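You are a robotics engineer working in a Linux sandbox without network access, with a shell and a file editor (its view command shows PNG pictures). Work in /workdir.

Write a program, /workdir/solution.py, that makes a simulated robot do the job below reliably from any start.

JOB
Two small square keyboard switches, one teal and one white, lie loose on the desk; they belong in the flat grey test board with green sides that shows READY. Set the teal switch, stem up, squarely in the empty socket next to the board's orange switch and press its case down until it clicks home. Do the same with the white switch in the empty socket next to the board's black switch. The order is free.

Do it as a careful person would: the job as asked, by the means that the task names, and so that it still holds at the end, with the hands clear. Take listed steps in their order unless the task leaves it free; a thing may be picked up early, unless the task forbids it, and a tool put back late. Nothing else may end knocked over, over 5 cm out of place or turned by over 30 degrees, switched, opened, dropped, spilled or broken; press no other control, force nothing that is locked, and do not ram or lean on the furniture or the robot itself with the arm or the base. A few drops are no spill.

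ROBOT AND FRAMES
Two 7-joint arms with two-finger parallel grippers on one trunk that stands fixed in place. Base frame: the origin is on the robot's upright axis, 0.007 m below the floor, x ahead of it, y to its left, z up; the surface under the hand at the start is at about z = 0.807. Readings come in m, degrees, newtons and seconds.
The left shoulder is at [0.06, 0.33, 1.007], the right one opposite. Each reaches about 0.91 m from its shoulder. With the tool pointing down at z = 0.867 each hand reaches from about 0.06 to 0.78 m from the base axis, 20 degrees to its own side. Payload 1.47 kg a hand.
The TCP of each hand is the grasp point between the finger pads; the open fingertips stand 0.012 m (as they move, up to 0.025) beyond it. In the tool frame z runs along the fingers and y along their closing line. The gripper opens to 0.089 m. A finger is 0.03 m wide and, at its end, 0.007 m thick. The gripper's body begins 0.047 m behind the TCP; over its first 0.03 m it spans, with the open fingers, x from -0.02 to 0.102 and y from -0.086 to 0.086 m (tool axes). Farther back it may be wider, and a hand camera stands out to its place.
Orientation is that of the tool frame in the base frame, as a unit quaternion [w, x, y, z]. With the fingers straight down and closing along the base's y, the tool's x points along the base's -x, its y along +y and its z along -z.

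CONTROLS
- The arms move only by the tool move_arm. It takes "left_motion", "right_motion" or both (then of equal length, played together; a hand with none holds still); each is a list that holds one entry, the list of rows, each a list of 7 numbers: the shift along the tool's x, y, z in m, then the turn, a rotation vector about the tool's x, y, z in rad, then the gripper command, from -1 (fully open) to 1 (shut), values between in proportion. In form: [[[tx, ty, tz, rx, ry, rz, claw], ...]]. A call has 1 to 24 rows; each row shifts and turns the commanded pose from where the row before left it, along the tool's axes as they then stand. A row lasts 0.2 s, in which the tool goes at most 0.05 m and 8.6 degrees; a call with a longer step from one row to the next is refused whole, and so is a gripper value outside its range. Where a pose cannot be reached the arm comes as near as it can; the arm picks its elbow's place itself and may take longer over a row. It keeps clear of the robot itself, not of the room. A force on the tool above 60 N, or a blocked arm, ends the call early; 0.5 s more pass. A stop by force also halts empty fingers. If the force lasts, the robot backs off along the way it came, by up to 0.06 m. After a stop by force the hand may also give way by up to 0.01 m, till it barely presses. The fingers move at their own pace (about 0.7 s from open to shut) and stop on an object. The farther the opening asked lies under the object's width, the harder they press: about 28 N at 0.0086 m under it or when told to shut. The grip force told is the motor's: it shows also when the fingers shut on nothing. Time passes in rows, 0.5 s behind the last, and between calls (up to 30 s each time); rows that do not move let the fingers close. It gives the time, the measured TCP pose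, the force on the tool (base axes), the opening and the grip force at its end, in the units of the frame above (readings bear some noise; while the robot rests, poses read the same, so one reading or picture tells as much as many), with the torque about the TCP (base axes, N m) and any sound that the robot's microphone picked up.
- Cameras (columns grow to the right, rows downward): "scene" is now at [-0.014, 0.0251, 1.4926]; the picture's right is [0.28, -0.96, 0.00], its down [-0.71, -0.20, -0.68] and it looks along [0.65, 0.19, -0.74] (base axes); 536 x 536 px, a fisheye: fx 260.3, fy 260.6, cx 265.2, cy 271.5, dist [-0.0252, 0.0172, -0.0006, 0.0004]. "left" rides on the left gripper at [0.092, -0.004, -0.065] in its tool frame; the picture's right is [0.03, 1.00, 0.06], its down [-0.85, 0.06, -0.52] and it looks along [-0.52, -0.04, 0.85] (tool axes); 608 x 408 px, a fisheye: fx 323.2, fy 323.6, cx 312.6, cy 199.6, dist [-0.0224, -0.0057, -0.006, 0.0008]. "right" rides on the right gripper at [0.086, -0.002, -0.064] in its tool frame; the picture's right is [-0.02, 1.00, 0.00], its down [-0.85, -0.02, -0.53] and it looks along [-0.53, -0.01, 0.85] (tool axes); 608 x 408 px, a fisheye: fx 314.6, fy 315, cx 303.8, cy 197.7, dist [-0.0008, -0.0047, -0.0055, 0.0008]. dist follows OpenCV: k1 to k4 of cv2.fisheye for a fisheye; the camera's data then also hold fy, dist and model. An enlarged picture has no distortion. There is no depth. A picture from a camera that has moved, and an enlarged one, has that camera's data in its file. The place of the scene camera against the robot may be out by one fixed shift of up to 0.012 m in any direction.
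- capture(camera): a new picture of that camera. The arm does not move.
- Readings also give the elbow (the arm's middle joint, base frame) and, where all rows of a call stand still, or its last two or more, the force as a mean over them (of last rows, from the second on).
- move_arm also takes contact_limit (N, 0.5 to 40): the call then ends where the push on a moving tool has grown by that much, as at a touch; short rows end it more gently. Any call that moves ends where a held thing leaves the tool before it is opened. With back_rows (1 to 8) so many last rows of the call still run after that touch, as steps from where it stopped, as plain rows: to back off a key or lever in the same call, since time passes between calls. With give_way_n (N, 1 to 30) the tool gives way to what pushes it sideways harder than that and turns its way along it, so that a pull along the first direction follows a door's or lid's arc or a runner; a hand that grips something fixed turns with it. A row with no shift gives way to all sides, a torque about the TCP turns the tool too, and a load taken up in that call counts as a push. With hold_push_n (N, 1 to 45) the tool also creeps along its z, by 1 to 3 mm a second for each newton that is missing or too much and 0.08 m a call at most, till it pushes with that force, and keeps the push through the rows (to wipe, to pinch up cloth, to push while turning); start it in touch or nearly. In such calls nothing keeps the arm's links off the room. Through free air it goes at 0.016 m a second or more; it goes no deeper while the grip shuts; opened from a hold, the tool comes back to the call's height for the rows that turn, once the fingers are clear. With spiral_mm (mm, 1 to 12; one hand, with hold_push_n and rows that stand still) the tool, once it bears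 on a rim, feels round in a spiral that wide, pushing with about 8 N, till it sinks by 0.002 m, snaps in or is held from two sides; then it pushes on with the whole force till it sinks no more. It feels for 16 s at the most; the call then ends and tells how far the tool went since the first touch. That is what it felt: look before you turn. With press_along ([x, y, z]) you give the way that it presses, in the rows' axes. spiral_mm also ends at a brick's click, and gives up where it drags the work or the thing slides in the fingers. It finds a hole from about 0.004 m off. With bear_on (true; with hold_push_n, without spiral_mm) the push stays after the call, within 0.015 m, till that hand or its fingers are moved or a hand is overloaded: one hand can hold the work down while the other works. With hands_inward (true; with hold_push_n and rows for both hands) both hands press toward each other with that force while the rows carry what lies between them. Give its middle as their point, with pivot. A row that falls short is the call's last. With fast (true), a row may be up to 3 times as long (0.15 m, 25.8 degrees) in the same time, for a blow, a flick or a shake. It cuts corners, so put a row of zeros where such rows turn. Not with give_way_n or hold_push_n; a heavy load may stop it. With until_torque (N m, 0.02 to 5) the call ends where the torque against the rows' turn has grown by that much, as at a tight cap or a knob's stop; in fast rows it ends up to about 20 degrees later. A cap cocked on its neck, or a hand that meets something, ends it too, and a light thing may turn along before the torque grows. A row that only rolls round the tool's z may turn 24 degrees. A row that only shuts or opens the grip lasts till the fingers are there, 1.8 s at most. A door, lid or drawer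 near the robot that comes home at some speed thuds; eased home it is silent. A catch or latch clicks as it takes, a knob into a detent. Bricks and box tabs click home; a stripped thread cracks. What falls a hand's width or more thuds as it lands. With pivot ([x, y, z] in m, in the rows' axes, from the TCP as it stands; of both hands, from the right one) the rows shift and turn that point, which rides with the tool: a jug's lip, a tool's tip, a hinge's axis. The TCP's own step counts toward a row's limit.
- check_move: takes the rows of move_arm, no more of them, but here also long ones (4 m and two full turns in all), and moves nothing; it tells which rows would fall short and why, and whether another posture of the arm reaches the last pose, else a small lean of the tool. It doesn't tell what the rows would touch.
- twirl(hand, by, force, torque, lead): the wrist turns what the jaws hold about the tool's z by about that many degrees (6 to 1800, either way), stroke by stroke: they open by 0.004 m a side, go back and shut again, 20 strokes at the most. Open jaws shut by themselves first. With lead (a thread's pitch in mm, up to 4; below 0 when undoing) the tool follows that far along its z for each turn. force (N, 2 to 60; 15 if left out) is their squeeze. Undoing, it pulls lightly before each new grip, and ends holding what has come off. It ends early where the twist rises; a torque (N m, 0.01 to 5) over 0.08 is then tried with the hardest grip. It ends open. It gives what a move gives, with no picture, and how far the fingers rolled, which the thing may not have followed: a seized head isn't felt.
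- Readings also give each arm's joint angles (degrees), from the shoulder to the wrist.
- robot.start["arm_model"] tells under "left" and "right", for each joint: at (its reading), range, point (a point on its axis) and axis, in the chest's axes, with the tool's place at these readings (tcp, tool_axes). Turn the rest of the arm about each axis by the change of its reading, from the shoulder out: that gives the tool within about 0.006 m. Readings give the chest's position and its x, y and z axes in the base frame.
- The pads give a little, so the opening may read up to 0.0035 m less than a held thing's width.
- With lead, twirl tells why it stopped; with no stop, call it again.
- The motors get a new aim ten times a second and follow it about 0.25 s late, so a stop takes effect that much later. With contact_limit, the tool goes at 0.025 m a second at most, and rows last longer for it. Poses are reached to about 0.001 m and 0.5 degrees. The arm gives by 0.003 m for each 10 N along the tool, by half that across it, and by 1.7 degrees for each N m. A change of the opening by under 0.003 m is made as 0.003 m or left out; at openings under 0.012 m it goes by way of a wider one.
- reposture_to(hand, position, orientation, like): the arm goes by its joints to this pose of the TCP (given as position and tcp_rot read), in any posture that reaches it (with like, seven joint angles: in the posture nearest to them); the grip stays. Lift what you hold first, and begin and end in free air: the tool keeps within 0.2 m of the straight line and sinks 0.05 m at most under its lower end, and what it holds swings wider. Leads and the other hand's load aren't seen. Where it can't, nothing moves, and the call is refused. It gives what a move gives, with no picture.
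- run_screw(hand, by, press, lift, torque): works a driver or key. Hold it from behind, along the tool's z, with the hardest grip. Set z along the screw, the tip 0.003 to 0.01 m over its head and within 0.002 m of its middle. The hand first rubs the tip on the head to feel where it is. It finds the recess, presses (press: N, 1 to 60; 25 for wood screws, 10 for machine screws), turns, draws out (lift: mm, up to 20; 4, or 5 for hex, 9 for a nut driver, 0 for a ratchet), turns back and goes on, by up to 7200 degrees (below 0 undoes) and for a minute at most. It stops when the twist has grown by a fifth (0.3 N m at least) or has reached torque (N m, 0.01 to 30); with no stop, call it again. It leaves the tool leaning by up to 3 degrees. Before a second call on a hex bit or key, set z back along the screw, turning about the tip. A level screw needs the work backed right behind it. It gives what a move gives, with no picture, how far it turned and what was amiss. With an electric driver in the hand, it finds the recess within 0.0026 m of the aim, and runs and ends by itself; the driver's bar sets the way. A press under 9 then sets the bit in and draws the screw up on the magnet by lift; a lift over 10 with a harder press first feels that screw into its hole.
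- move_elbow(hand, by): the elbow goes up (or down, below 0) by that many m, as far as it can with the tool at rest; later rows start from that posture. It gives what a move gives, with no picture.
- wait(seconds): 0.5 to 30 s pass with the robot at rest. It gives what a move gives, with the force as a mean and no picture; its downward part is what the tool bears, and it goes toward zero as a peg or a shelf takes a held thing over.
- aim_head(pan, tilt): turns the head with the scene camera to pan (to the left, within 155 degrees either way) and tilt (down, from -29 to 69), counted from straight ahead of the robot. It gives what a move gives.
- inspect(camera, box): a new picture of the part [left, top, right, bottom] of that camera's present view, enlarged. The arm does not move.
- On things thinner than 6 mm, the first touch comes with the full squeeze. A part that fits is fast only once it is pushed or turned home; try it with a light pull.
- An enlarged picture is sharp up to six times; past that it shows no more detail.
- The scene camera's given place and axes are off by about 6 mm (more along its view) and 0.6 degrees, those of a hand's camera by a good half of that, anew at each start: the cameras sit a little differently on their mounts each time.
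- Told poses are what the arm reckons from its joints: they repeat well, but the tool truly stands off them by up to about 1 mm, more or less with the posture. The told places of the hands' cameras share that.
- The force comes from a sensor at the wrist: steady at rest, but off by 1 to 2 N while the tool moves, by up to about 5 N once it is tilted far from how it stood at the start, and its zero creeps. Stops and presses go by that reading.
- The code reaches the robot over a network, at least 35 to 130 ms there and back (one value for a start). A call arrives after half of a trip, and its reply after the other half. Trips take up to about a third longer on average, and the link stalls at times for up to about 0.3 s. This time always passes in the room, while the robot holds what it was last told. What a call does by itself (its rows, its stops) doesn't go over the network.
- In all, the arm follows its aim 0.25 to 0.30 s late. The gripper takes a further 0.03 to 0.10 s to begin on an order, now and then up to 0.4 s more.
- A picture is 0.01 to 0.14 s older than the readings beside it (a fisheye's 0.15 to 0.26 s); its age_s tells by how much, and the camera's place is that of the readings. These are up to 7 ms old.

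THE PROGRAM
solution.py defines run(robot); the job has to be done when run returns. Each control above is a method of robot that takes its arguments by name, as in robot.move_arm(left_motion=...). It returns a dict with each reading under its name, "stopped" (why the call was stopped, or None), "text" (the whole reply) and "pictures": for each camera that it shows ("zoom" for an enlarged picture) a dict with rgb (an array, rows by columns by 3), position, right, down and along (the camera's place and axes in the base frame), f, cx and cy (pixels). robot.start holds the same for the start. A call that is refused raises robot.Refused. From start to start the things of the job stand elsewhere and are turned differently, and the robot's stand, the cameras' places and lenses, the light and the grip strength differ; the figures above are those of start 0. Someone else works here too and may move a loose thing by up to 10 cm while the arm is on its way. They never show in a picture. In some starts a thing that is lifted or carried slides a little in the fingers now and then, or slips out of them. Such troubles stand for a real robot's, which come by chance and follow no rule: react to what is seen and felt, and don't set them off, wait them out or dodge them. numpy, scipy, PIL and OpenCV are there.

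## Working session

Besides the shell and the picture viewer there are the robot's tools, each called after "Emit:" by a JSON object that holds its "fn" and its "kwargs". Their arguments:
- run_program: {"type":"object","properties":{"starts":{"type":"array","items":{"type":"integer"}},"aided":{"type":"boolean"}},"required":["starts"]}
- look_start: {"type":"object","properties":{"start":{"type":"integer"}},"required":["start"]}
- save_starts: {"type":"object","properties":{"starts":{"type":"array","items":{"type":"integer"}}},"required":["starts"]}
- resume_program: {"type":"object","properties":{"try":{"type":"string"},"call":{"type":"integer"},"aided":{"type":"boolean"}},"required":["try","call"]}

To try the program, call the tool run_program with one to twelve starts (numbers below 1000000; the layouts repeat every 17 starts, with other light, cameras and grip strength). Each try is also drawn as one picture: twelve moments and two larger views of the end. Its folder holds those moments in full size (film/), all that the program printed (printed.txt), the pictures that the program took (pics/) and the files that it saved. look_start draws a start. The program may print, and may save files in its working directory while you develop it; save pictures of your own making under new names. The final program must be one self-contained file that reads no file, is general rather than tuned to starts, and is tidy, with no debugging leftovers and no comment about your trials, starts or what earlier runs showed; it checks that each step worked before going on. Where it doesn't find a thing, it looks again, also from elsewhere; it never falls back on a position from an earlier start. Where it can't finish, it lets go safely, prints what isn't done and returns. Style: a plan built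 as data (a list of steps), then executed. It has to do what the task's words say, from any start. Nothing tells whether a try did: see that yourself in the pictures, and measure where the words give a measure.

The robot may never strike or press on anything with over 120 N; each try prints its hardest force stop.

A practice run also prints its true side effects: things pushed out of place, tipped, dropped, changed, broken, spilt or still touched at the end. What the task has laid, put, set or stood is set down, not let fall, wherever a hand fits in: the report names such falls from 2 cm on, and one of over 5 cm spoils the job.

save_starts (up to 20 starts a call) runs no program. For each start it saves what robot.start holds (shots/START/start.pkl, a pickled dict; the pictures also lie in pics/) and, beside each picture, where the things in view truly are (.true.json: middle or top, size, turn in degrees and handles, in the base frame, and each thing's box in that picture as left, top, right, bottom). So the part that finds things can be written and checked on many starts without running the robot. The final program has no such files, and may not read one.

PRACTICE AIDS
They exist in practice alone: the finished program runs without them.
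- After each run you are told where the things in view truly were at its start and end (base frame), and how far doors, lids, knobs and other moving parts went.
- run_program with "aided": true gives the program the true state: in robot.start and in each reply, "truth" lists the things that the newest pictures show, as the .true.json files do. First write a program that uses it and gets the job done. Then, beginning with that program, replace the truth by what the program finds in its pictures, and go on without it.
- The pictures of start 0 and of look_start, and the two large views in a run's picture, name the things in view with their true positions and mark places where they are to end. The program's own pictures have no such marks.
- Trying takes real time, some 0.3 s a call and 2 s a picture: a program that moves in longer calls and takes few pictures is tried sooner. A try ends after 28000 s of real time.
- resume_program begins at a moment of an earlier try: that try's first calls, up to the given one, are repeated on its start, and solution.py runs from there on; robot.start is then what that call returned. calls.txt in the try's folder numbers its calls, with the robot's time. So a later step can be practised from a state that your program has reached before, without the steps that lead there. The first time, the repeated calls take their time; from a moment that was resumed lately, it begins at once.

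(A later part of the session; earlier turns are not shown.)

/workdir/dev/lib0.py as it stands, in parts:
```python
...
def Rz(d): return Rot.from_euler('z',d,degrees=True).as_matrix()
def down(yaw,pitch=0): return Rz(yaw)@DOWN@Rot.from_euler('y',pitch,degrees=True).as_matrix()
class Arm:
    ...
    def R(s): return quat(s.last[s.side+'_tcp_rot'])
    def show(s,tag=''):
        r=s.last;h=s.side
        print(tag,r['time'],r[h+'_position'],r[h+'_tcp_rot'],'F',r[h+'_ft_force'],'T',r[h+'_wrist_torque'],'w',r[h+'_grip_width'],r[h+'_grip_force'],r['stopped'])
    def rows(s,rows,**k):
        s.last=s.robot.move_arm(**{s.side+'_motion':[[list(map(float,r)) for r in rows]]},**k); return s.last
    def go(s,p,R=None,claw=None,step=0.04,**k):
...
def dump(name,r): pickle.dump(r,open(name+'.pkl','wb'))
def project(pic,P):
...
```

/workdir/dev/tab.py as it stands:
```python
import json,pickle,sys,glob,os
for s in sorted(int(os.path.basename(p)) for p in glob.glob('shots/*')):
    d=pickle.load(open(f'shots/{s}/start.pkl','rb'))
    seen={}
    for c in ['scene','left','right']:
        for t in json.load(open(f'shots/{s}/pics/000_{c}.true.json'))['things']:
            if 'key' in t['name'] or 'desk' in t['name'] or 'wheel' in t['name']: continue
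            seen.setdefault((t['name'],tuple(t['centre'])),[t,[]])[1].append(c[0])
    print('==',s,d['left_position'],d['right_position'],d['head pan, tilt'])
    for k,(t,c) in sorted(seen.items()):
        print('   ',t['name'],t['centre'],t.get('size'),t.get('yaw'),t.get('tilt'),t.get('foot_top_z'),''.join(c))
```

View /workdir/dev/a.png

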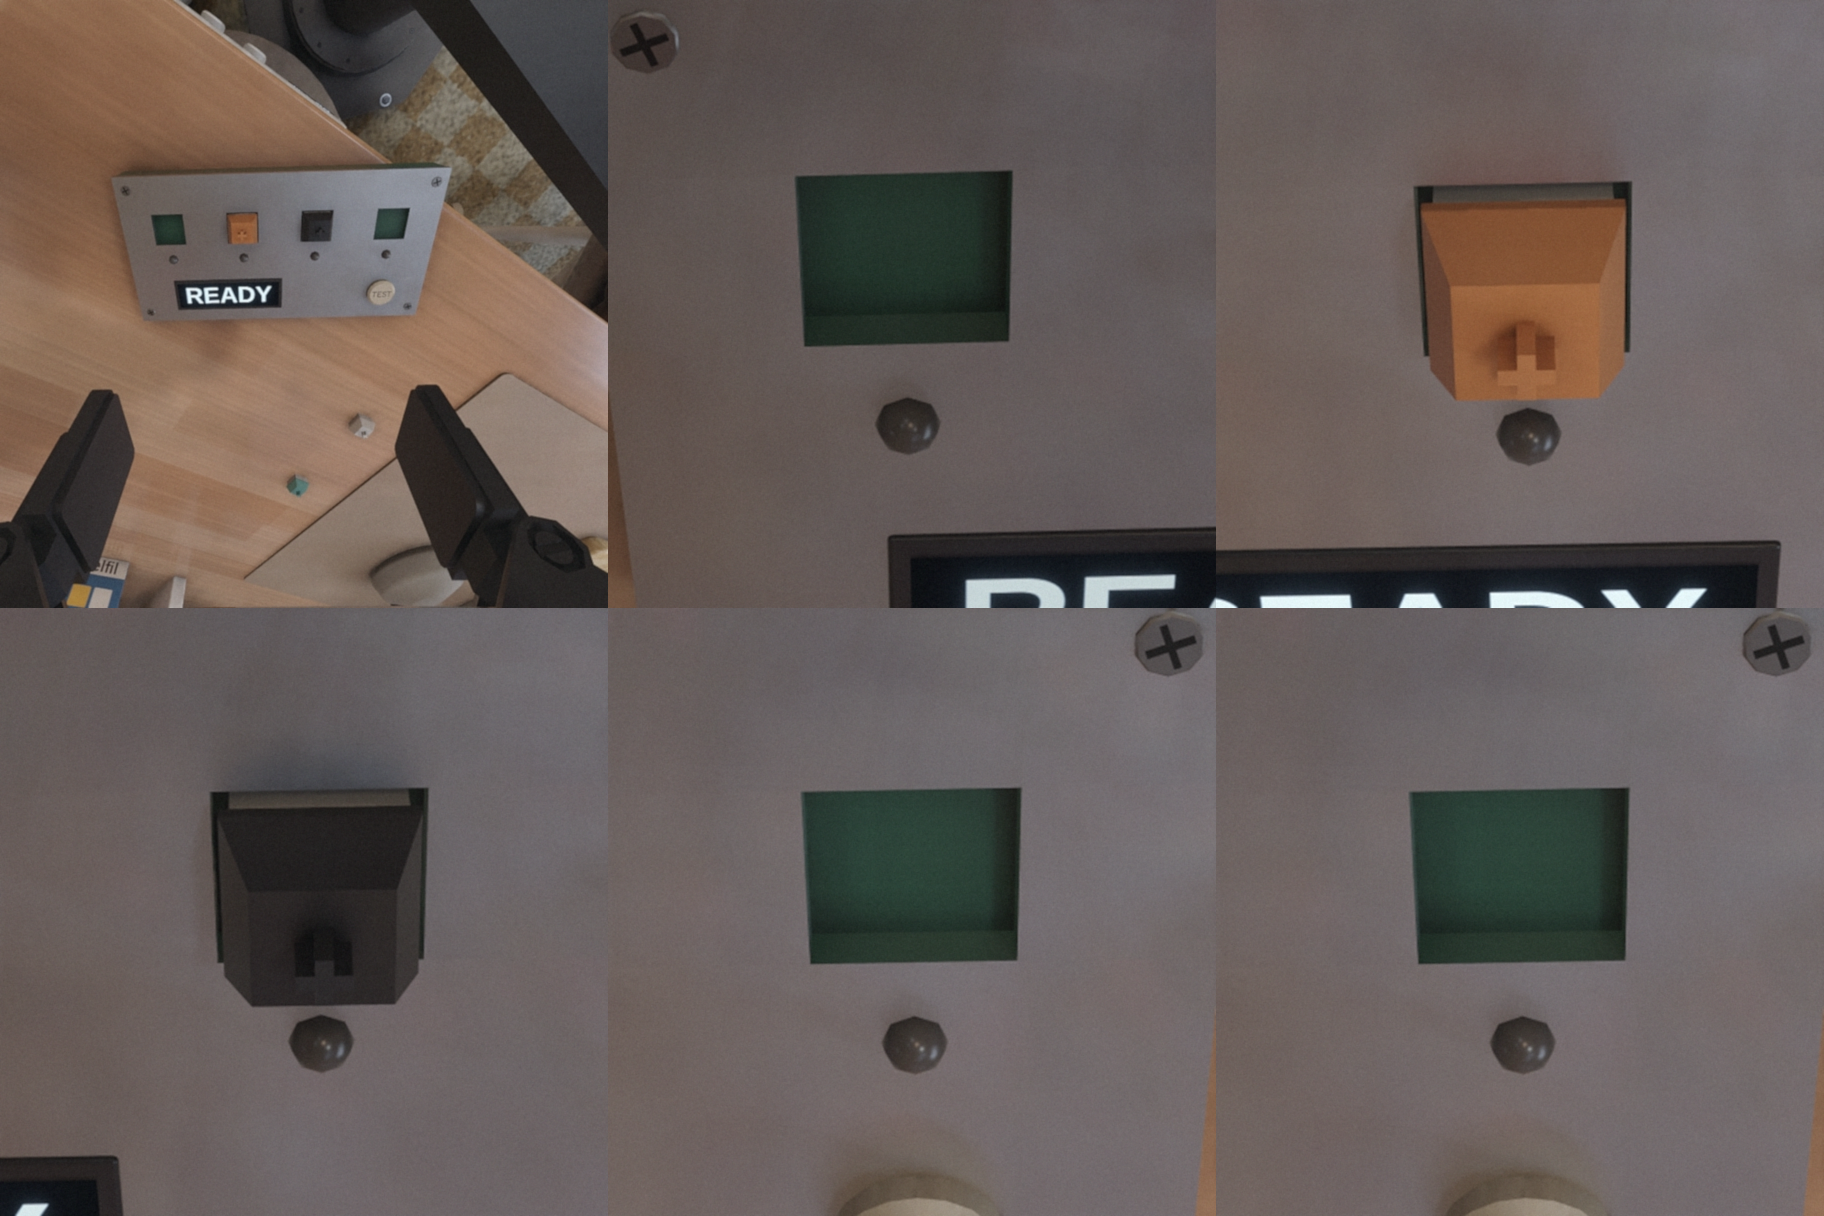

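View /workdir/dev/b.png

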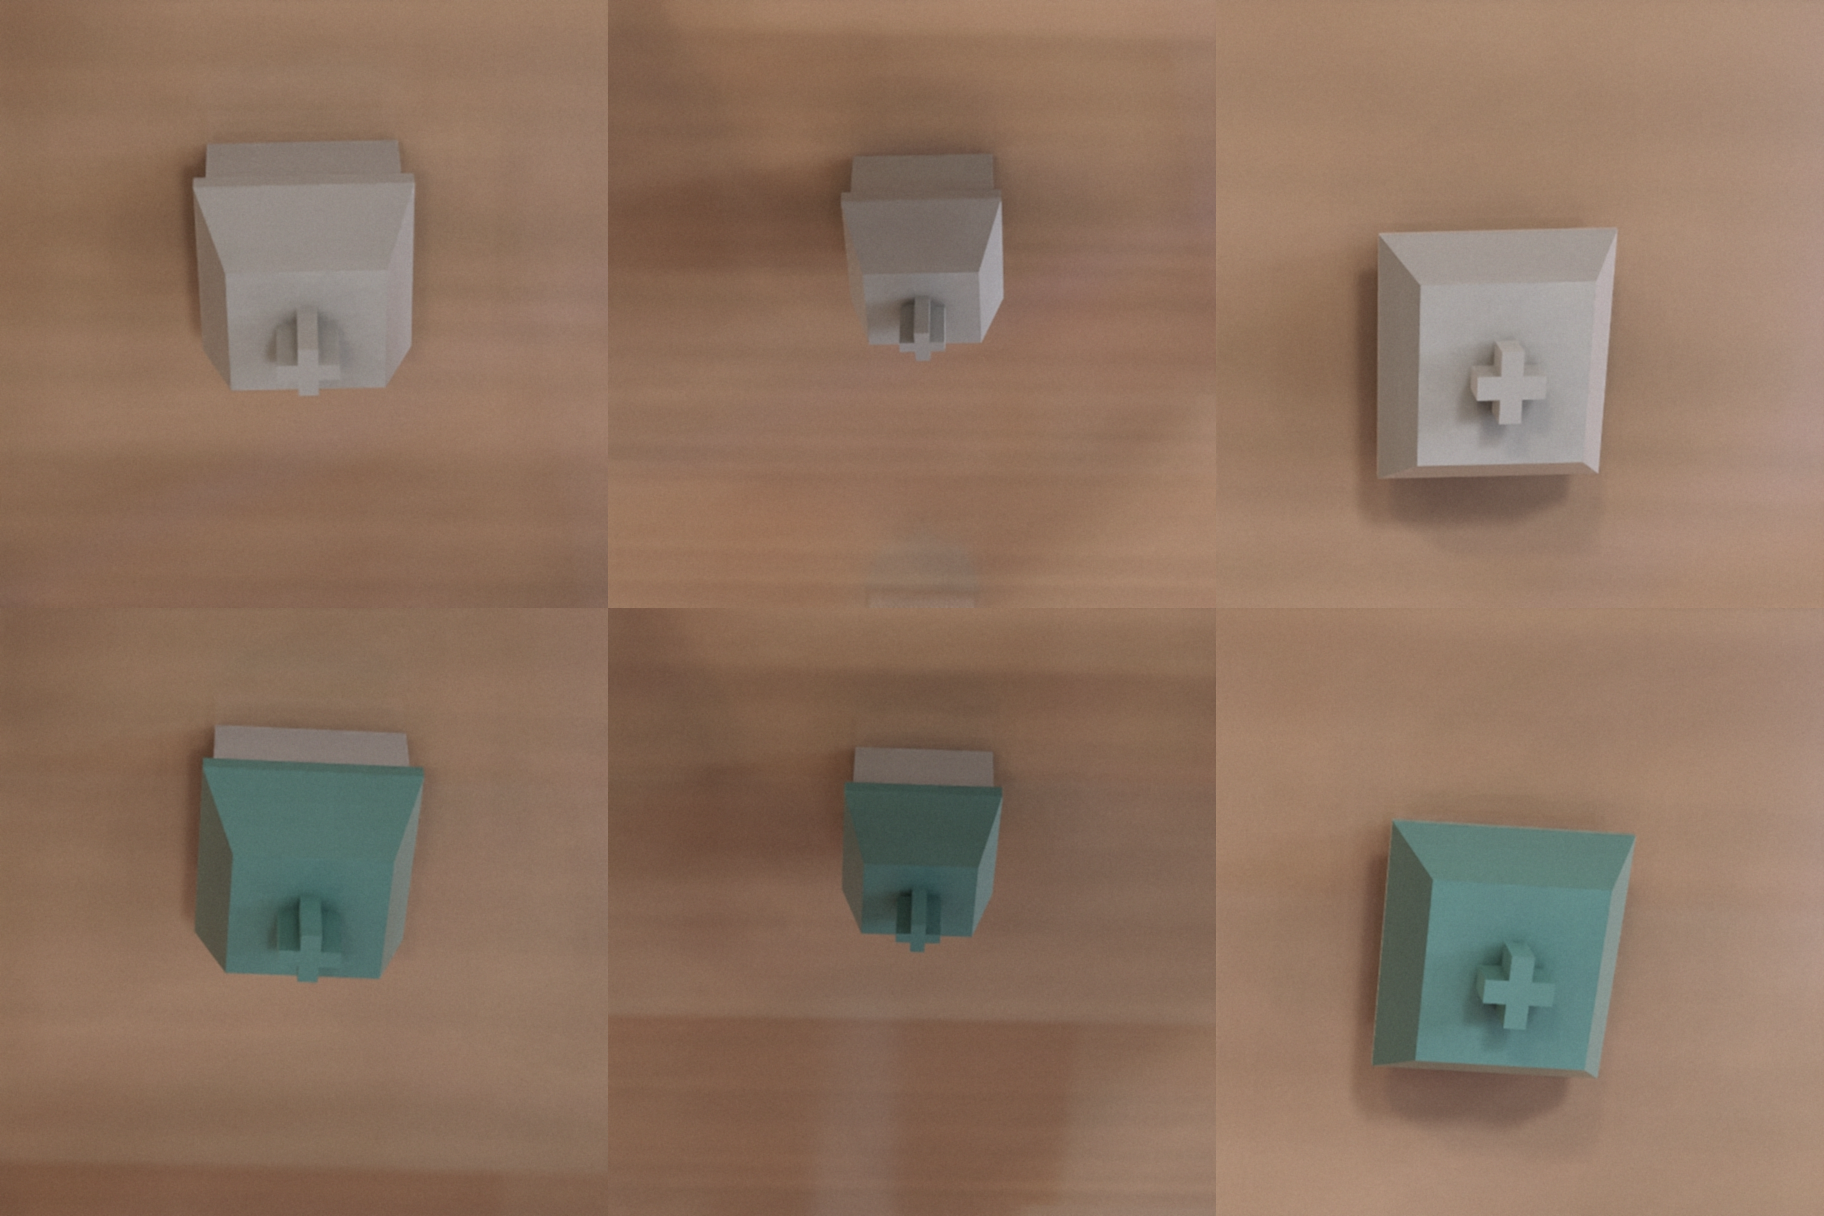

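```bash
cd /workdir; cat > dev/geom.py <<'E'
import sys; sys.path.insert(0,'dev')
from lib0 import *
from scipy.optimize import least_squares
D='runs/005_start0/'
L=lambda n:pickle.load(open(D+n+'.pkl','rb'))['pictures']['zoom']
# hand-picked corners: (level, sx, sy, u, v)
obs={'zteal':[(0,-1,-1,216,117),(0,-1,1,406,126),(1,-1,-1,203,150),(1,-1,1,423,160),(2,-1,-1,202.5,158),(2,-1,1,424,168),(3,-1,-1,233,245),(3,-1,1,394,252),(3,1,-1,226,364),(3,1,1,380,370),(2,1,-1,195,324),(2,1,1,404,333),(4,0,0,308,351)],
'zfarteal':[(0,-1,-1,247,139),(0,-1,1,385,144),(1,-1,-1,238,175),(1,-1,1,394,180),(2,-1,-1,237,183),(2,-1,1,394.5,188),(3,-1,-1,255,256),(3,-1,1,372,260),(3,1,-1,254,325),(3,1,1,364,329),(4,0,0,310,330)],
'ztopteal':[(2,-1,-1,177,212),(2,-1,1,419,227),(2,1,1,382,469),(2,1,-1,157,457),(3,-1,-1,217,271),(3,-1,1,396,282),(3,1,1,369,462),(3,1,-1,201,452),(4,0,0,303,385)]}
def res(q):
    c=q[:3];R=Rz(q[3]);half=[q[4],q[5],q[5],q[6],0];h=[0,*q[7:11]]
    r=[]
    for n,o in obs.items():
        p=L(n)
        for l,sx,sy,u,v in o: r+=list(project(p,c+R@np.array([sx*half[l],sy*half[l],h[l]])/1000)[0]-[u,v])
    return np.array(r)
s=least_squares(res,[.499,.18,.807,6,7,7.5,5.5,4.7,5.5,12.5,16.5],x_scale=[.001]*3+[1]*8);print(s.x.round(4),s.fun.std())
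obs={'zs0':(-1,[(-1,-1,187.5,176.5),(-1,1,405,170),(1,1,401,340.5),(1,-1,196.5,347)]),'zs3':(1,[(-1,-1,193.5,184),(-1,1,413.5,179.5),(1,1,409.5,352),(1,-1,202.5,356)]),'zs1':(-1/3,[(-1,-1,197,185.5),(-1,1,416.5,181)]),'zs2':(1/3,[(-1,-1,209.5,184),(-1,1,429,179.5)])}
def res(q):
    r=[]
    for n,(k,o) in obs.items():
        for sx,sy,u,v in o: r+=list(project(L(n),q[:3]+Rz(q[3])@np.array([sx*q[4],sy*q[4]+k*q[5],0])/1000)[0]-[u,v])
    r.append((q[2]-z0)*1e5)
    return np.array(r)
z0=s.x[2]+0.02
s=least_squares(res,[.317,.002,.827,39,8.2,60],x_scale=[.001]*3+[1]*3);print(s.x.round(4),s.fun.std())
E
python3 dev/geom.py
```

```text
[ 0.5009  0.1805  0.8026  6.2309  7.0238  7.8247  5.5267  5.0062  6.0098
 12.4626 16.4856] 2.5628149440772243
[3.17900e-01 4.00000e-03 8.22600e-01 3.85125e+01 8.39520e+00 6.02642e+01] 5.125950713669545
```

Emit:
{"fn": "save_starts", "kwargs": {"starts": [17,18,19,20,21,22,23,24,25,26,27,28,29,30,31,32,33,1002,2004,30013]}}

```text
shots/17: start.pkl, pics/000_scene.true.json, pics/000_right.true.json, pics/000_left.true.json
shots/18: start.pkl, pics/000_scene.true.json, pics/000_right.true.json, pics/000_left.true.json
shots/19: start.pkl, pics/000_scene.true.json, pics/000_right.true.json, pics/000_left.true.json
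shots/20: start.pkl, pics/000_scene.true.json, pics/000_right.true.json, pics/000_left.true.json
shots/21: start.pkl, pics/000_scene.true.json, pics/000_right.true.json, pics/000_left.true.json
shots/22: start.pkl, pics/000_scene.true.json, pics/000_right.true.json, pics/000_left.true.json
shots/23: start.pkl, pics/000_scene.true.json, pics/000_right.true.json, pics/000_left.true.json
shots/24: start.pkl, pics/000_scene.true.json, pics/000_right.true.json, pics/000_left.true.json
shots/25: start.pkl, pics/000_scene.true.json, pics/000_right.true.json, pics/000_left.true.json
shots/26: start.pkl, pics/000_scene.true.json, pics/000_right.true.json, pics/000_left.true.json
shots/27: start.pkl, pics/000_scene.true.json, pics/000_right.true.json, pics/000_left.true.json
shots/28: start.pkl, pics/000_scene.true.json, pics/000_right.true.json, pics/000_left.true.json
shots/29: start.pkl, pics/000_scene.true.json, pics/000_right.true.json, pics/000_left.true.json
shots/30: start.pkl, pics/000_scene.true.json, pics/000_right.true.json, pics/000_left.true.json
shots/31: start.pkl, pics/000_scene.true.json, pics/000_right.true.json, pics/000_left.true.json
shots/32: start.pkl, pics/000_scene.true.json, pics/000_right.true.json, pics/000_left.true.json
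shots/33: start.pkl, pics/000_scene.true.json, pics/000_right.true.json, pics/000_left.true.json
shots/1002: start.pkl, pics/000_scene.true.json, pics/000_right.true.json, pics/000_left.true.json
shots/2004: start.pkl, pics/000_scene.true.json, pics/000_right.true.json, pics/000_left.true.json
shots/30013: start.pkl, pics/000_scene.true.json, pics/000_right.true.json, pics/000_left.true.json
```

```bash
cd /workdir; python3 dev/tab.py | grep -v -E "mouse|radio|monitor|computer|button" | sed -n '/== 17/,$p'
python3 - <<'E'
import pickle,numpy as np
from PIL import Image
ims=[pickle.load(open(f'/workdir/shots/{s}/start.pkl','rb'))['pictures']['right']['rgb'] for s in [9,10,11,12,13,14,15,16,19,21,26,30]]
Image.fromarray(np.vstack([np.hstack(ims[r*3:r*3+3]) for r in range(4)])).save(f'/workdir/dev/a.png')
E
```

```text
== 17 [0.4623, 0.4391, 1.0831] [0.4531, -0.0947, 1.0193] [32.1, 42.4]
    hot-swap board [0.328, 0.012, 0.817] [0.17, 0.085, 0.02] 129.0 0 [0.807, 0.827] slr
    hot-swap switch [0.304, 0.018, 0.831] [0.015, 0.015, 0.016] 129.0 0 [0.823, 0.84] slr
    hot-swap switch [0.33, -0.013, 0.831] [0.015, 0.015, 0.016] 129.0 0 [0.823, 0.84] slr
== 18 [0.412, 0.2101, 1.0486] [0.3742, -0.1169, 1.0879] [-24.4, 60.4]
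    hot-swap board [0.431, -0.06, 0.805] [0.17, 0.085, 0.02] -71.0 0 [0.795, 0.815] slr
    hot-swap switch [0.439, -0.036, 0.82] [0.015, 0.015, 0.016] -71.0 0 [0.811, 0.828] slr
    hot-swap switch [0.452, -0.074, 0.82] [0.015, 0.015, 0.016] -71.0 0 [0.811, 0.828] slr
    hot-swap switch [0.526, 0.121, 0.803] [0.015, 0.015, 0.016] -90.0 0 [0.795, 0.811] slr
    hot-swap switch [0.636, 0.139, 0.803] [0.015, 0.015, 0.016] -82.0 0 [0.795, 0.811] slr
== 19 [0.4126, 0.3389, 1.0455] [0.3801, -0.0947, 1.0825] [47.5, 67.8]
    hot-swap board [0.321, 0.053, 0.801] [0.17, 0.085, 0.02] -102.0 0 [0.791, 0.811] slr
    hot-swap switch [0.331, 0.03, 0.816] [0.015, 0.015, 0.016] -102.0 0 [0.808, 0.824] slr
    hot-swap switch [0.34, 0.069, 0.816] [0.015, 0.015, 0.016] -102.0 0 [0.808, 0.824] slr
    hot-swap switch [0.428, 0.106, 0.799] [0.015, 0.015, 0.016] -84.0 0 [0.791, 0.808] slr
== 20 [0.4875, 0.3724, 1.0309] [0.4452, -0.1263, 1.0065] [-7.7, 65.5]
    hot-swap board [0.486, -0.031, 0.806] [0.17, 0.085, 0.02] 105.0 0 [0.796, 0.816] slr
    hot-swap switch [0.466, -0.015, 0.821] [0.015, 0.015, 0.016] 105.0 0 [0.813, 0.829] slr
    hot-swap switch [0.476, -0.054, 0.821] [0.015, 0.015, 0.016] 105.0 0 [0.813, 0.829] slr
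== 21 [0.3582, 0.2938, 1.1131] [0.3825, -0.0826, 1.0888] [17.6, 54.2]
    hot-swap board [0.432, -0.015, 0.817] [0.17, 0.085, 0.02] 71.0 0 [0.807, 0.827] slr
    hot-swap switch [0.411, -0.029, 0.831] [0.015, 0.015, 0.016] 71.0 0 [0.823, 0.84] slr
    hot-swap switch [0.424, 0.009, 0.831] [0.015, 0.015, 0.016] 71.0 0 [0.823, 0.84] slr
    hot-swap switch [0.447, 0.158, 0.815] [0.015, 0.015, 0.016] -89.0 0 [0.807, 0.823] slr
    hot-swap switch [0.533, 0.165, 0.815] [0.015, 0.015, 0.016] -81.0 0 [0.807, 0.823] slr
== 22 [0.4477, 0.2914, 1.016] [0.3793, -0.0991, 1.0909] [29.8, 68.8]
    hot-swap board [0.424, -0.042, 0.809] [0.17, 0.085, 0.02] 34.0 0 [0.799, 0.819] slr
    hot-swap switch [0.399, -0.041, 0.823] [0.015, 0.015, 0.016] 34.0 0 [0.815, 0.832] slr
    hot-swap switch [0.427, 0.133, 0.807] [0.015, 0.015, 0.016] -79.0 0 [0.799, 0.815] slr
    hot-swap switch [0.433, -0.019, 0.823] [0.015, 0.015, 0.016] 34.0 0 [0.815, 0.832] slr
    hot-swap switch [0.536, 0.16, 0.807] [0.015, 0.015, 0.016] -87.0 0 [0.799, 0.815] slr
== 23 [0.3953, 0.2406, 1.0647] [0.3831, -0.0801, 1.0767] [-19.3, 42.5]
    hot-swap board [0.382, -0.061, 0.811] [0.17, 0.085, 0.02] -72.0 0 [0.801, 0.821] slr
    hot-swap switch [0.39, -0.037, 0.825] [0.015, 0.015, 0.016] -72.0 0 [0.817, 0.834] slr
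    hot-swap switch [0.402, -0.075, 0.825] [0.015, 0.015, 0.016] -72.0 0 [0.817, 0.834] slr
    hot-swap switch [0.404, 0.127, 0.809] [0.015, 0.015, 0.016] -85.0 0 [0.801, 0.817] slr
    hot-swap switch [0.502, 0.142, 0.809] [0.015, 0.015, 0.016] -84.0 0 [0.801, 0.817] slr
== 24 [0.4078, 0.2184, 1.0331] [0.4428, -0.1359, 1.0506] [17.8, 49.2]
    hot-swap board [0.448, -0.061, 0.816] [0.17, 0.085, 0.02] -34.0 0 [0.806, 0.826] slr
    hot-swap switch [0.429, 0.128, 0.814] [0.015, 0.015, 0.016] -88.0 0 [0.806, 0.823] slr
    hot-swap switch [0.44, -0.037, 0.831] [0.015, 0.015, 0.016] -34.0 0 [0.823, 0.839] slr
    hot-swap switch [0.473, -0.059, 0.831] [0.015, 0.015, 0.016] -34.0 0 [0.823, 0.839] slr
    hot-swap switch [0.523, 0.137, 0.814] [0.015, 0.015, 0.016] -83.0 0 [0.806, 0.823] slr
== 25 [0.417, 0.2005, 1.0161] [0.4255, -0.1818, 1.0291] [-19.8, 61.6]
    hot-swap board [0.438, -0.143, 0.806] [0.17, 0.085, 0.02] -16.0 0 [0.796, 0.816] slr
    hot-swap switch [0.423, -0.124, 0.821] [0.015, 0.015, 0.016] -16.0 0 [0.813, 0.829] slr
    hot-swap switch [0.439, 0.128, 0.804] [0.015, 0.015, 0.016] -90.0 0 [0.796, 0.813] slr
    hot-swap switch [0.462, -0.134, 0.821] [0.015, 0.015, 0.016] -16.0 0 [0.813, 0.829] slr
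    hot-swap switch [0.532, 0.132, 0.804] [0.015, 0.015, 0.016] -84.0 0 [0.796, 0.813] slr
== 26 [0.3959, 0.2399, 1.0742] [0.4532, -0.092, 1.0187] [-20.7, 46.0]
    hot-swap board [0.492, 0.014, 0.804] [0.17, 0.085, 0.02] -8.0 0 [0.794, 0.814] slr
    hot-swap switch [0.474, 0.031, 0.819] [0.015, 0.015, 0.016] -8.0 0 [0.811, 0.827] slr
    hot-swap switch [0.478, 0.094, 0.802] [0.015, 0.015, 0.016] -87.0 0 [0.794, 0.811] slr
    hot-swap switch [0.514, 0.026, 0.819] [0.015, 0.015, 0.016] -8.0 0 [0.811, 0.827] slr
    hot-swap switch [0.577, 0.109, 0.802] [0.015, 0.015, 0.016] -85.0 0 [0.794, 0.811] slr
== 27 [0.5071, 0.3226, 1.0194] [0.4469, -0.1202, 1.0299] [-20.5, 59.0]
    hot-swap board [0.4, -0.049, 0.814] [0.17, 0.085, 0.02] 119.0 0 [0.804, 0.824] slr
    hot-swap switch [0.377, -0.039, 0.829] [0.015, 0.015, 0.016] 119.0 0 [0.821, 0.837] slr
    hot-swap switch [0.396, -0.074, 0.829] [0.015, 0.015, 0.016] 119.0 0 [0.821, 0.837] slr
    hot-swap switch [0.45, 0.149, 0.812] [0.015, 0.015, 0.016] -83.0 0 [0.804, 0.821] slr
    hot-swap switch [0.544, 0.151, 0.812] [0.015, 0.015, 0.016] -85.0 0 [0.804, 0.821] slr
== 28 [0.3959, 0.2399, 1.0447] [0.4191, -0.1964, 1.0673] [0.8, 34.8]
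    hot-swap board [0.42, -0.128, 0.805] [0.17, 0.085, 0.02] -1.0 0 [0.795, 0.815] slr
    hot-swap switch [0.4, -0.113, 0.819] [0.015, 0.015, 0.016] -1.0 0 [0.811, 0.828] slr
    hot-swap switch [0.44, -0.114, 0.819] [0.015, 0.015, 0.016] -1.0 0 [0.811, 0.828] slr
    hot-swap switch [0.462, 0.107, 0.803] [0.015, 0.015, 0.016] -83.0 0 [0.795, 0.811] slr
    hot-swap switch [0.546, 0.104, 0.803] [0.015, 0.015, 0.016] -84.0 0 [0.795, 0.811] slr
== 29 [0.4604, 0.1715, 1.0489] [0.4156, -0.2036, 1.0863] [13.6, 68.8]
    hot-swap board [0.464, -0.083, 0.816] [0.17, 0.085, 0.02] 147.0 0 [0.806, 0.826] slr
    hot-swap switch [0.439, -0.085, 0.83] [0.015, 0.015, 0.016] 147.0 0 [0.822, 0.839] slr
    hot-swap switch [0.439, 0.067, 0.814] [0.015, 0.015, 0.016] -94.0 0 [0.806, 0.822] slr
    hot-swap switch [0.473, -0.106, 0.83] [0.015, 0.015, 0.016] 147.0 0 [0.822, 0.839] slr
    hot-swap switch [0.517, 0.07, 0.814] [0.015, 0.015, 0.016] -96.0 0 [0.806, 0.822] slr
== 30 [0.4604, 0.2711, 1.004] [0.4458, -0.1245, 1.0303] [-8.4, 58.4]
    hot-swap board [0.546, -0.118, 0.81] [0.17, 0.085, 0.02] 55.0 0 [0.8, 0.82] slr
    hot-swap switch [0.522, -0.126, 0.825] [0.015, 0.015, 0.016] 55.0 0 [0.816, 0.833] slr
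    hot-swap switch [0.545, -0.093, 0.825] [0.015, 0.015, 0.016] 55.0 0 [0.816, 0.833] slr
    hot-swap switch [0.626, 0.092, 0.808] [0.015, 0.015, 0.016] -88.0 0 [0.8, 0.816] slr
    wrist rest [0.658, 0.592, 0.812] [0.33, 0.085, 0.018] -86.0 0 [0.803, 0.821] slr
== 31 [0.4559, 0.2772, 1.0232] [0.4287, -0.176, 1.0207] [16.8, 63.8]
    hot-swap board [0.622, -0.092, 0.817] [0.17, 0.085, 0.02] 74.0 0 [0.807, 0.827] slr
    hot-swap switch [0.602, -0.107, 0.832] [0.015, 0.015, 0.016] 74.0 0 [0.824, 0.84] slr
    hot-swap switch [0.606, 0.109, 0.815] [0.015, 0.015, 0.016] -98.0 0 [0.807, 0.824] slr
    hot-swap switch [0.613, -0.069, 0.832] [0.015, 0.015, 0.016] 74.0 0 [0.824, 0.84] slr
    hot-swap switch [0.7, 0.09, 0.815] [0.015, 0.015, 0.016] -96.0 0 [0.807, 0.824] slr
== 32 [0.4469, 0.2928, 1.0808] [0.3815, -0.0875, 1.0812] [19.8, 66.8]
    hot-swap board [0.433, -0.04, 0.805] [0.17, 0.085, 0.02] 53.0 0 [0.795, 0.815] slr
    hot-swap switch [0.409, -0.047, 0.82] [0.015, 0.015, 0.016] 53.0 0 [0.811, 0.828] slr
    hot-swap switch [0.434, -0.015, 0.82] [0.015, 0.015, 0.016] 53.0 0 [0.811, 0.828] slr
    hot-swap switch [0.451, 0.137, 0.803] [0.015, 0.015, 0.016] -92.0 0 [0.795, 0.811] slr
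    hot-swap switch [0.542, 0.135, 0.803] [0.015, 0.015, 0.016] -80.0 0 [0.795, 0.811] slr
== 33 [0.3491, 0.3037, 1.103] [0.4612, -0.0405, 0.9959] [23.9, 38.9]
    hot-swap board [0.492, 0.001, 0.808] [0.17, 0.085, 0.02] 55.0 0 [0.798, 0.818] slr
    hot-swap switch [0.414, 0.183, 0.806] [0.015, 0.015, 0.016] -86.0 0 [0.798, 0.814] slr
    hot-swap switch [0.469, -0.006, 0.823] [0.015, 0.015, 0.016] 55.0 0 [0.814, 0.831] slr
    hot-swap switch [0.492, 0.026, 0.823] [0.015, 0.015, 0.016] 55.0 0 [0.814, 0.831] slr
    hot-swap switch [0.527, 0.186, 0.806] [0.015, 0.015, 0.016] -78.0 0 [0.798, 0.814] slr
== 1002 [0.4858, 0.3197, 1.0047] [0.3866, -0.0612, 1.071] [-12.8, 52.5]
    hot-swap board [0.492, 0.002, 0.808] [0.17, 0.085, 0.02] 55.0 0 [0.798, 0.818] slr
    hot-swap switch [0.414, 0.183, 0.806] [0.015, 0.015, 0.016] -86.0 0 [0.798, 0.814] slr
    hot-swap switch [0.469, -0.006, 0.823] [0.015, 0.015, 0.016] 55.0 0 [0.814, 0.831] slr
    hot-swap switch [0.492, 0.027, 0.823] [0.015, 0.015, 0.016] 55.0 0 [0.814, 0.831] slr
    hot-swap switch [0.527, 0.186, 0.806] [0.015, 0.015, 0.016] -78.0 0 [0.798, 0.814] slr
== 2004 [0.4265, 0.3207, 1.0036] [0.4508, -0.1008, 1.0427] [-24.3, 68.8]
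    hot-swap board [0.433, -0.04, 0.805] [0.17, 0.085, 0.02] 53.0 0 [0.795, 0.815] slr
    hot-swap switch [0.409, -0.047, 0.82] [0.015, 0.015, 0.016] 53.0 0 [0.811, 0.828] slr
    hot-swap switch [0.434, -0.015, 0.82] [0.015, 0.015, 0.016] 53.0 0 [0.811, 0.828] slr
    hot-swap switch [0.451, 0.137, 0.803] [0.015, 0.015, 0.016] -92.0 0 [0.795, 0.811] slr
    hot-swap switch [0.542, 0.135, 0.803] [0.015, 0.015, 0.016] -80.0 0 [0.795, 0.811] slr
== 30013 [0.431, 0.2408, 1.1018] [0.4313, -0.168, 1.0755] [-29.6, 59.2]
    hot-swap board [0.438, -0.143, 0.806] [0.17, 0.085, 0.02] -16.0 0 [0.796, 0.816] slr
    hot-swap switch [0.423, -0.124, 0.821] [0.015, 0.015, 0.016] -16.0 0 [0.813, 0.829] slr
    hot-swap switch [0.439, 0.128, 0.804] [0.015, 0.015, 0.016] -90.0 0 [0.796, 0.813] slr
    hot-swap switch [0.462, -0.134, 0.821] [0.015, 0.015, 0.016] -16.0 0 [0.813, 0.829] slr
    hot-swap switch [0.532, 0.132, 0.804] [0.015, 0.015, 0.016] -84.0 0 [0.796, 0.813] slr
    toadstool figure [0.854, 0.232, 1.096] [0.065, 0.065, 0.125] -65.0 0 [1.033, 1.158] slr
```

View /workdir/dev/a.png

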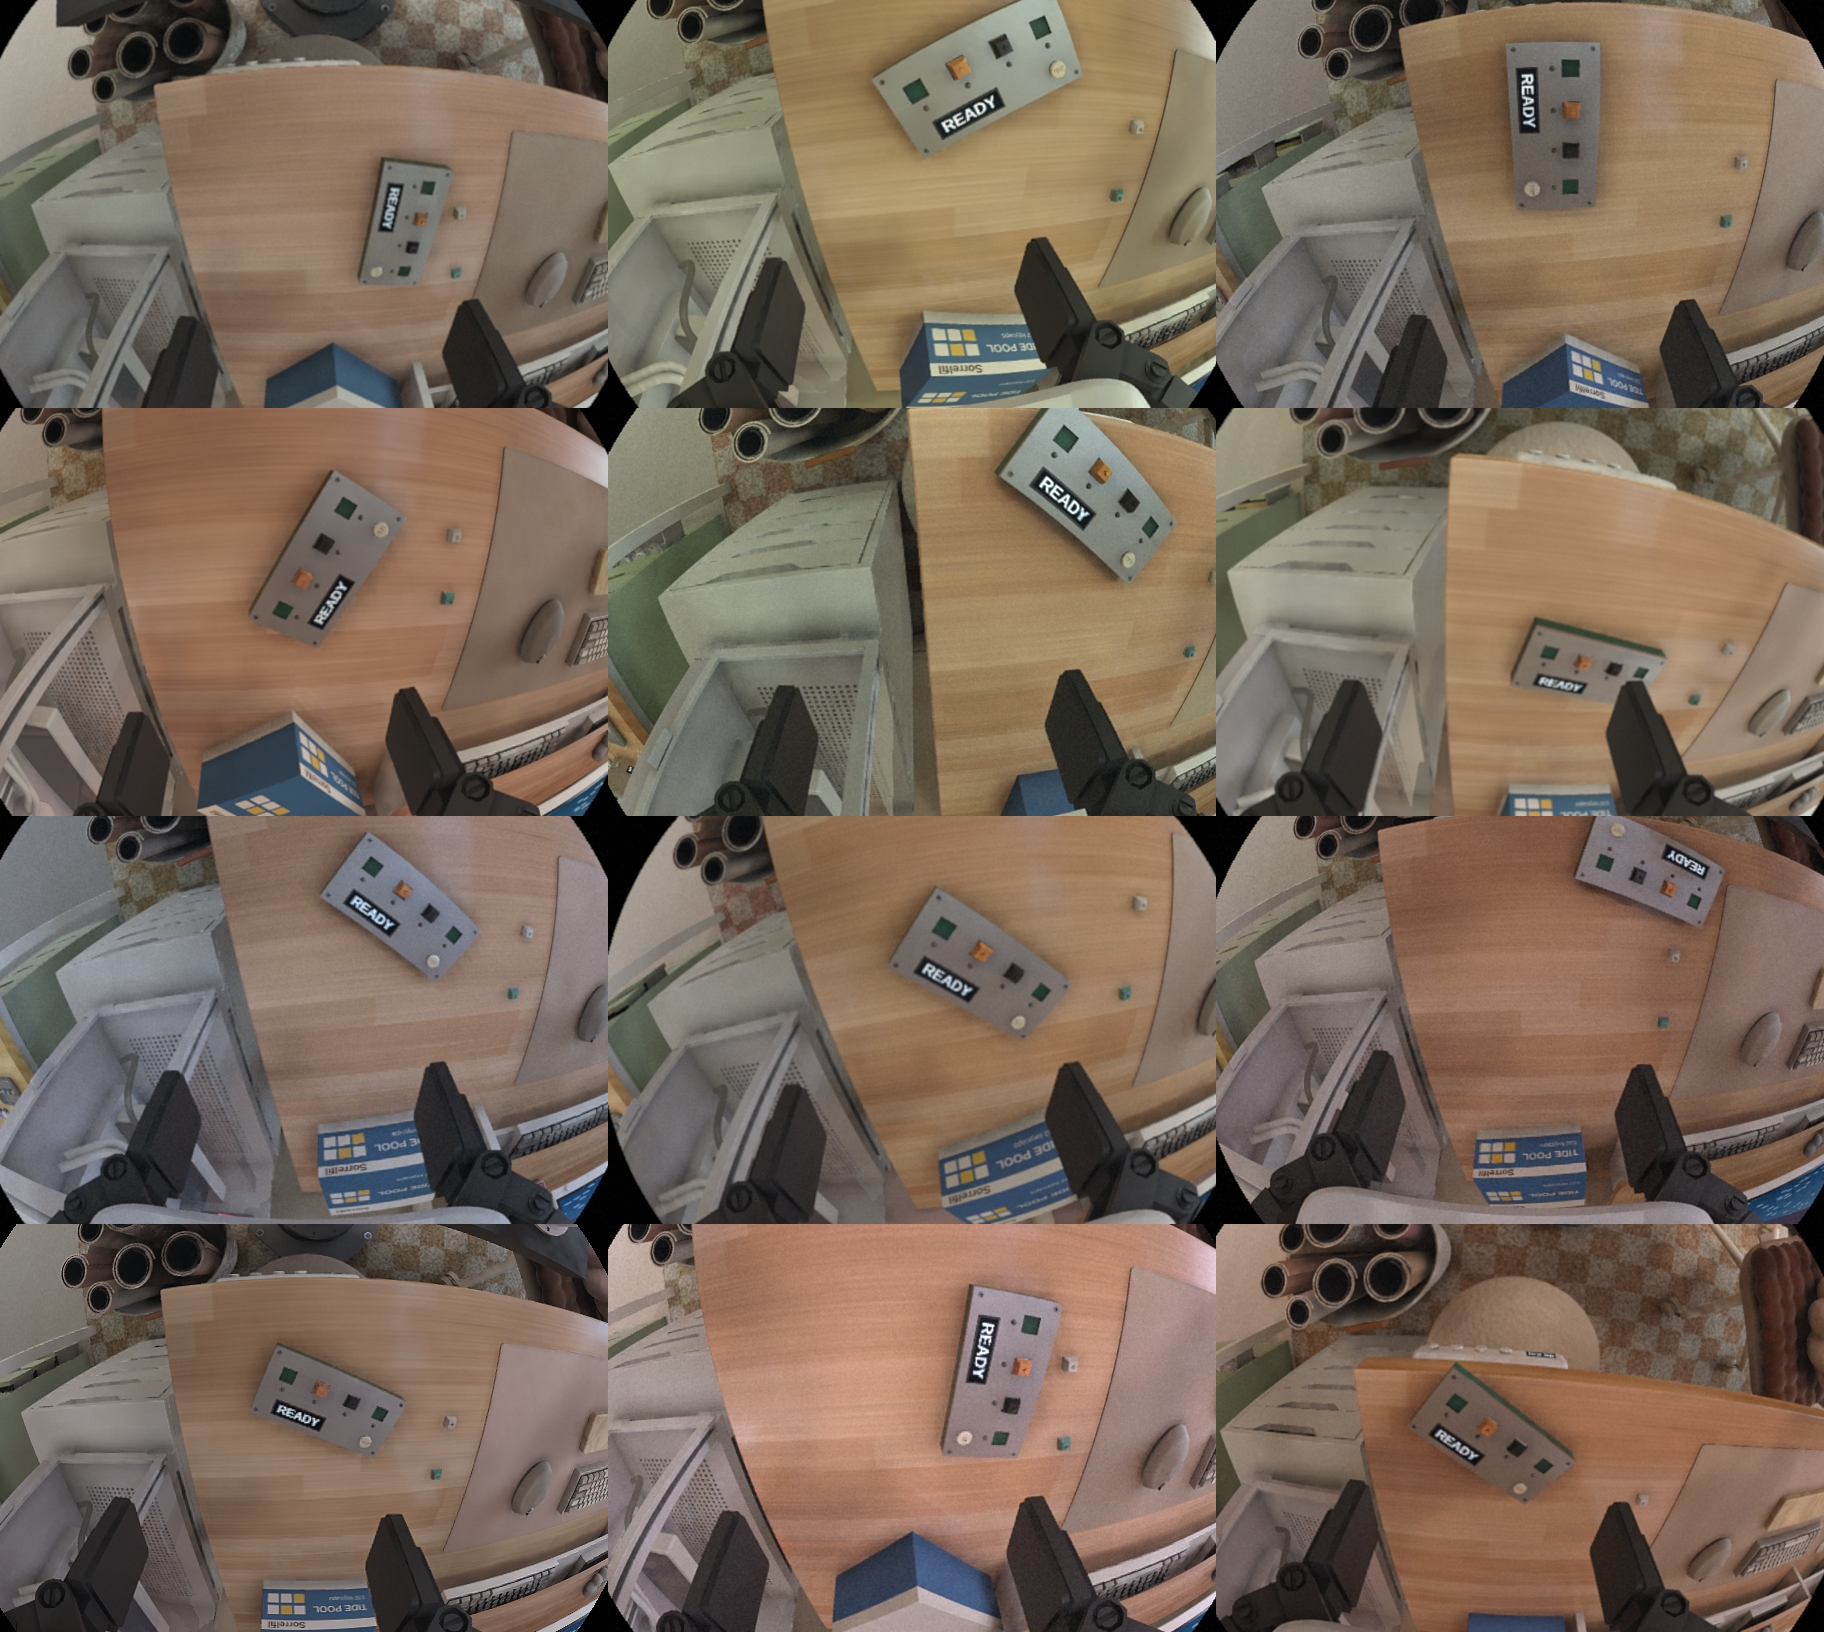

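```bash
cd /workdir; cat >> dev/lib0.py <<'E'
def zoom(a,P,half,name):
    c=a.robot.capture(camera=a.side); dump('c'+name,c); pic=c['pictures'][a.side]
    u,v=project(pic,P)[0]; u=np.clip(u,half,608-half); v=np.clip(v,half,408-half)
    r=a.robot.inspect(camera=a.side,box=[int(u-half),int(v-half),int(u+half),int(v+half)])
    dump(name,r)
    print(name,[(t['centre'],t.get('yaw'),t.get('tilt'),t.get('foot_top_z')) for t in c.get('truth',[]) if t['name']=='hot-swap switch' and np.linalg.norm(t['centre']-P)<0.03])
    return r
def claw(w): return 1-2*w/0.0887
E
cat dev/lib0.py > solution.py; cat >> solution.py <<'E'
def run(robot):
    a=Arm(robot,'left')
    board=np.array([0.328,0.012,0.827]); white=np.array([0.405,0.168,0.807]); teal=np.array([0.499,0.18,0.807])
    l=Arm(robot,'right'); l.go(np.array([0.25,-0.3,1.1])); l.show('right')
    a.go(white+[0,0,0.06],down(10),claw(0.03)); a.show('above')
    for i in range(3): a.rows([[0,0,0,0,0,0,a.claw]]); a.show('zero')
    for i in range(4): a.rows([[0.0003,0,0,0,0,0,a.claw]]); a.show('x.3')
    for i in range(3): a.rows([[0,0.001,0,0,0,0,a.claw]]); a.show('y1')
    for i in range(4): a.go(white+[0,0,0.04],down(10)); a.show('go')
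    for w in [0.04,0.03,0.022]:
        a.go(white+[0,0,0.032],down(10),claw(w)); a.show('w')
        a.go(white+[0,0,0.015],down(10),step=0.002,contact_limit=3); a.show('touch')
    print(a.last['text'])
    z=a.p[2]
    a.go(np.r_[white[:2],z+0.004],down(10)); a.show('up')
    zoom(a,white+[0,0,0.008],50,'pre')
    a.claw=1; a.rows([[0,0,0,0,0,0,1]]); a.show('shut')
    zoom(a,white+[0,0,0.008],50,'shut')
    a.go(a.p+[0,0,0.04],down(10)); a.show('lift')
    zoom(a,white+[0,0,0.048],50,'lift')
    s=board+Rz(129)@[0.06,0.015,0]
    for i in range(2): a.go(np.r_[s[:2],z+0.044],down(39)); a.show('over')
    zoom(a,s+[0,0,0.016],60,'over')
    for i in range(2): a.go(np.r_[s[:2],z+0.03],down(39)); a.show('near')
    zoom(a,s+[0,0,0.008],50,'near')
    a.go(np.r_[s[:2],z+0.015],down(39),step=0.001,contact_limit=3); a.show('touch')
    zoom(a,s+[0,0,0.005],50,'touch')
    for i in range(12):
        a.rows([[0,0,0.001,0,0,0,1]]); a.show('press'); print({k:v for k,v in a.last.items() if k not in robot.start})
        if a.last['left_ft_force'][2]>35: break
    zoom(a,s+[0,0,0.005],50,'pressed')
    a.go(a.p+[0,0,0.002]); a.show('ease')
    a.claw=claw(0.025); a.rows([[0,0,0,0,0,0,a.claw]]); a.show('open')
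    a.go(a.p+[0,0,0.03]); a.show('up')
    zoom(a,s+[0,0,0.005],50,'after')
    robot.capture(camera='left')
E
```

```text
(no output)
```

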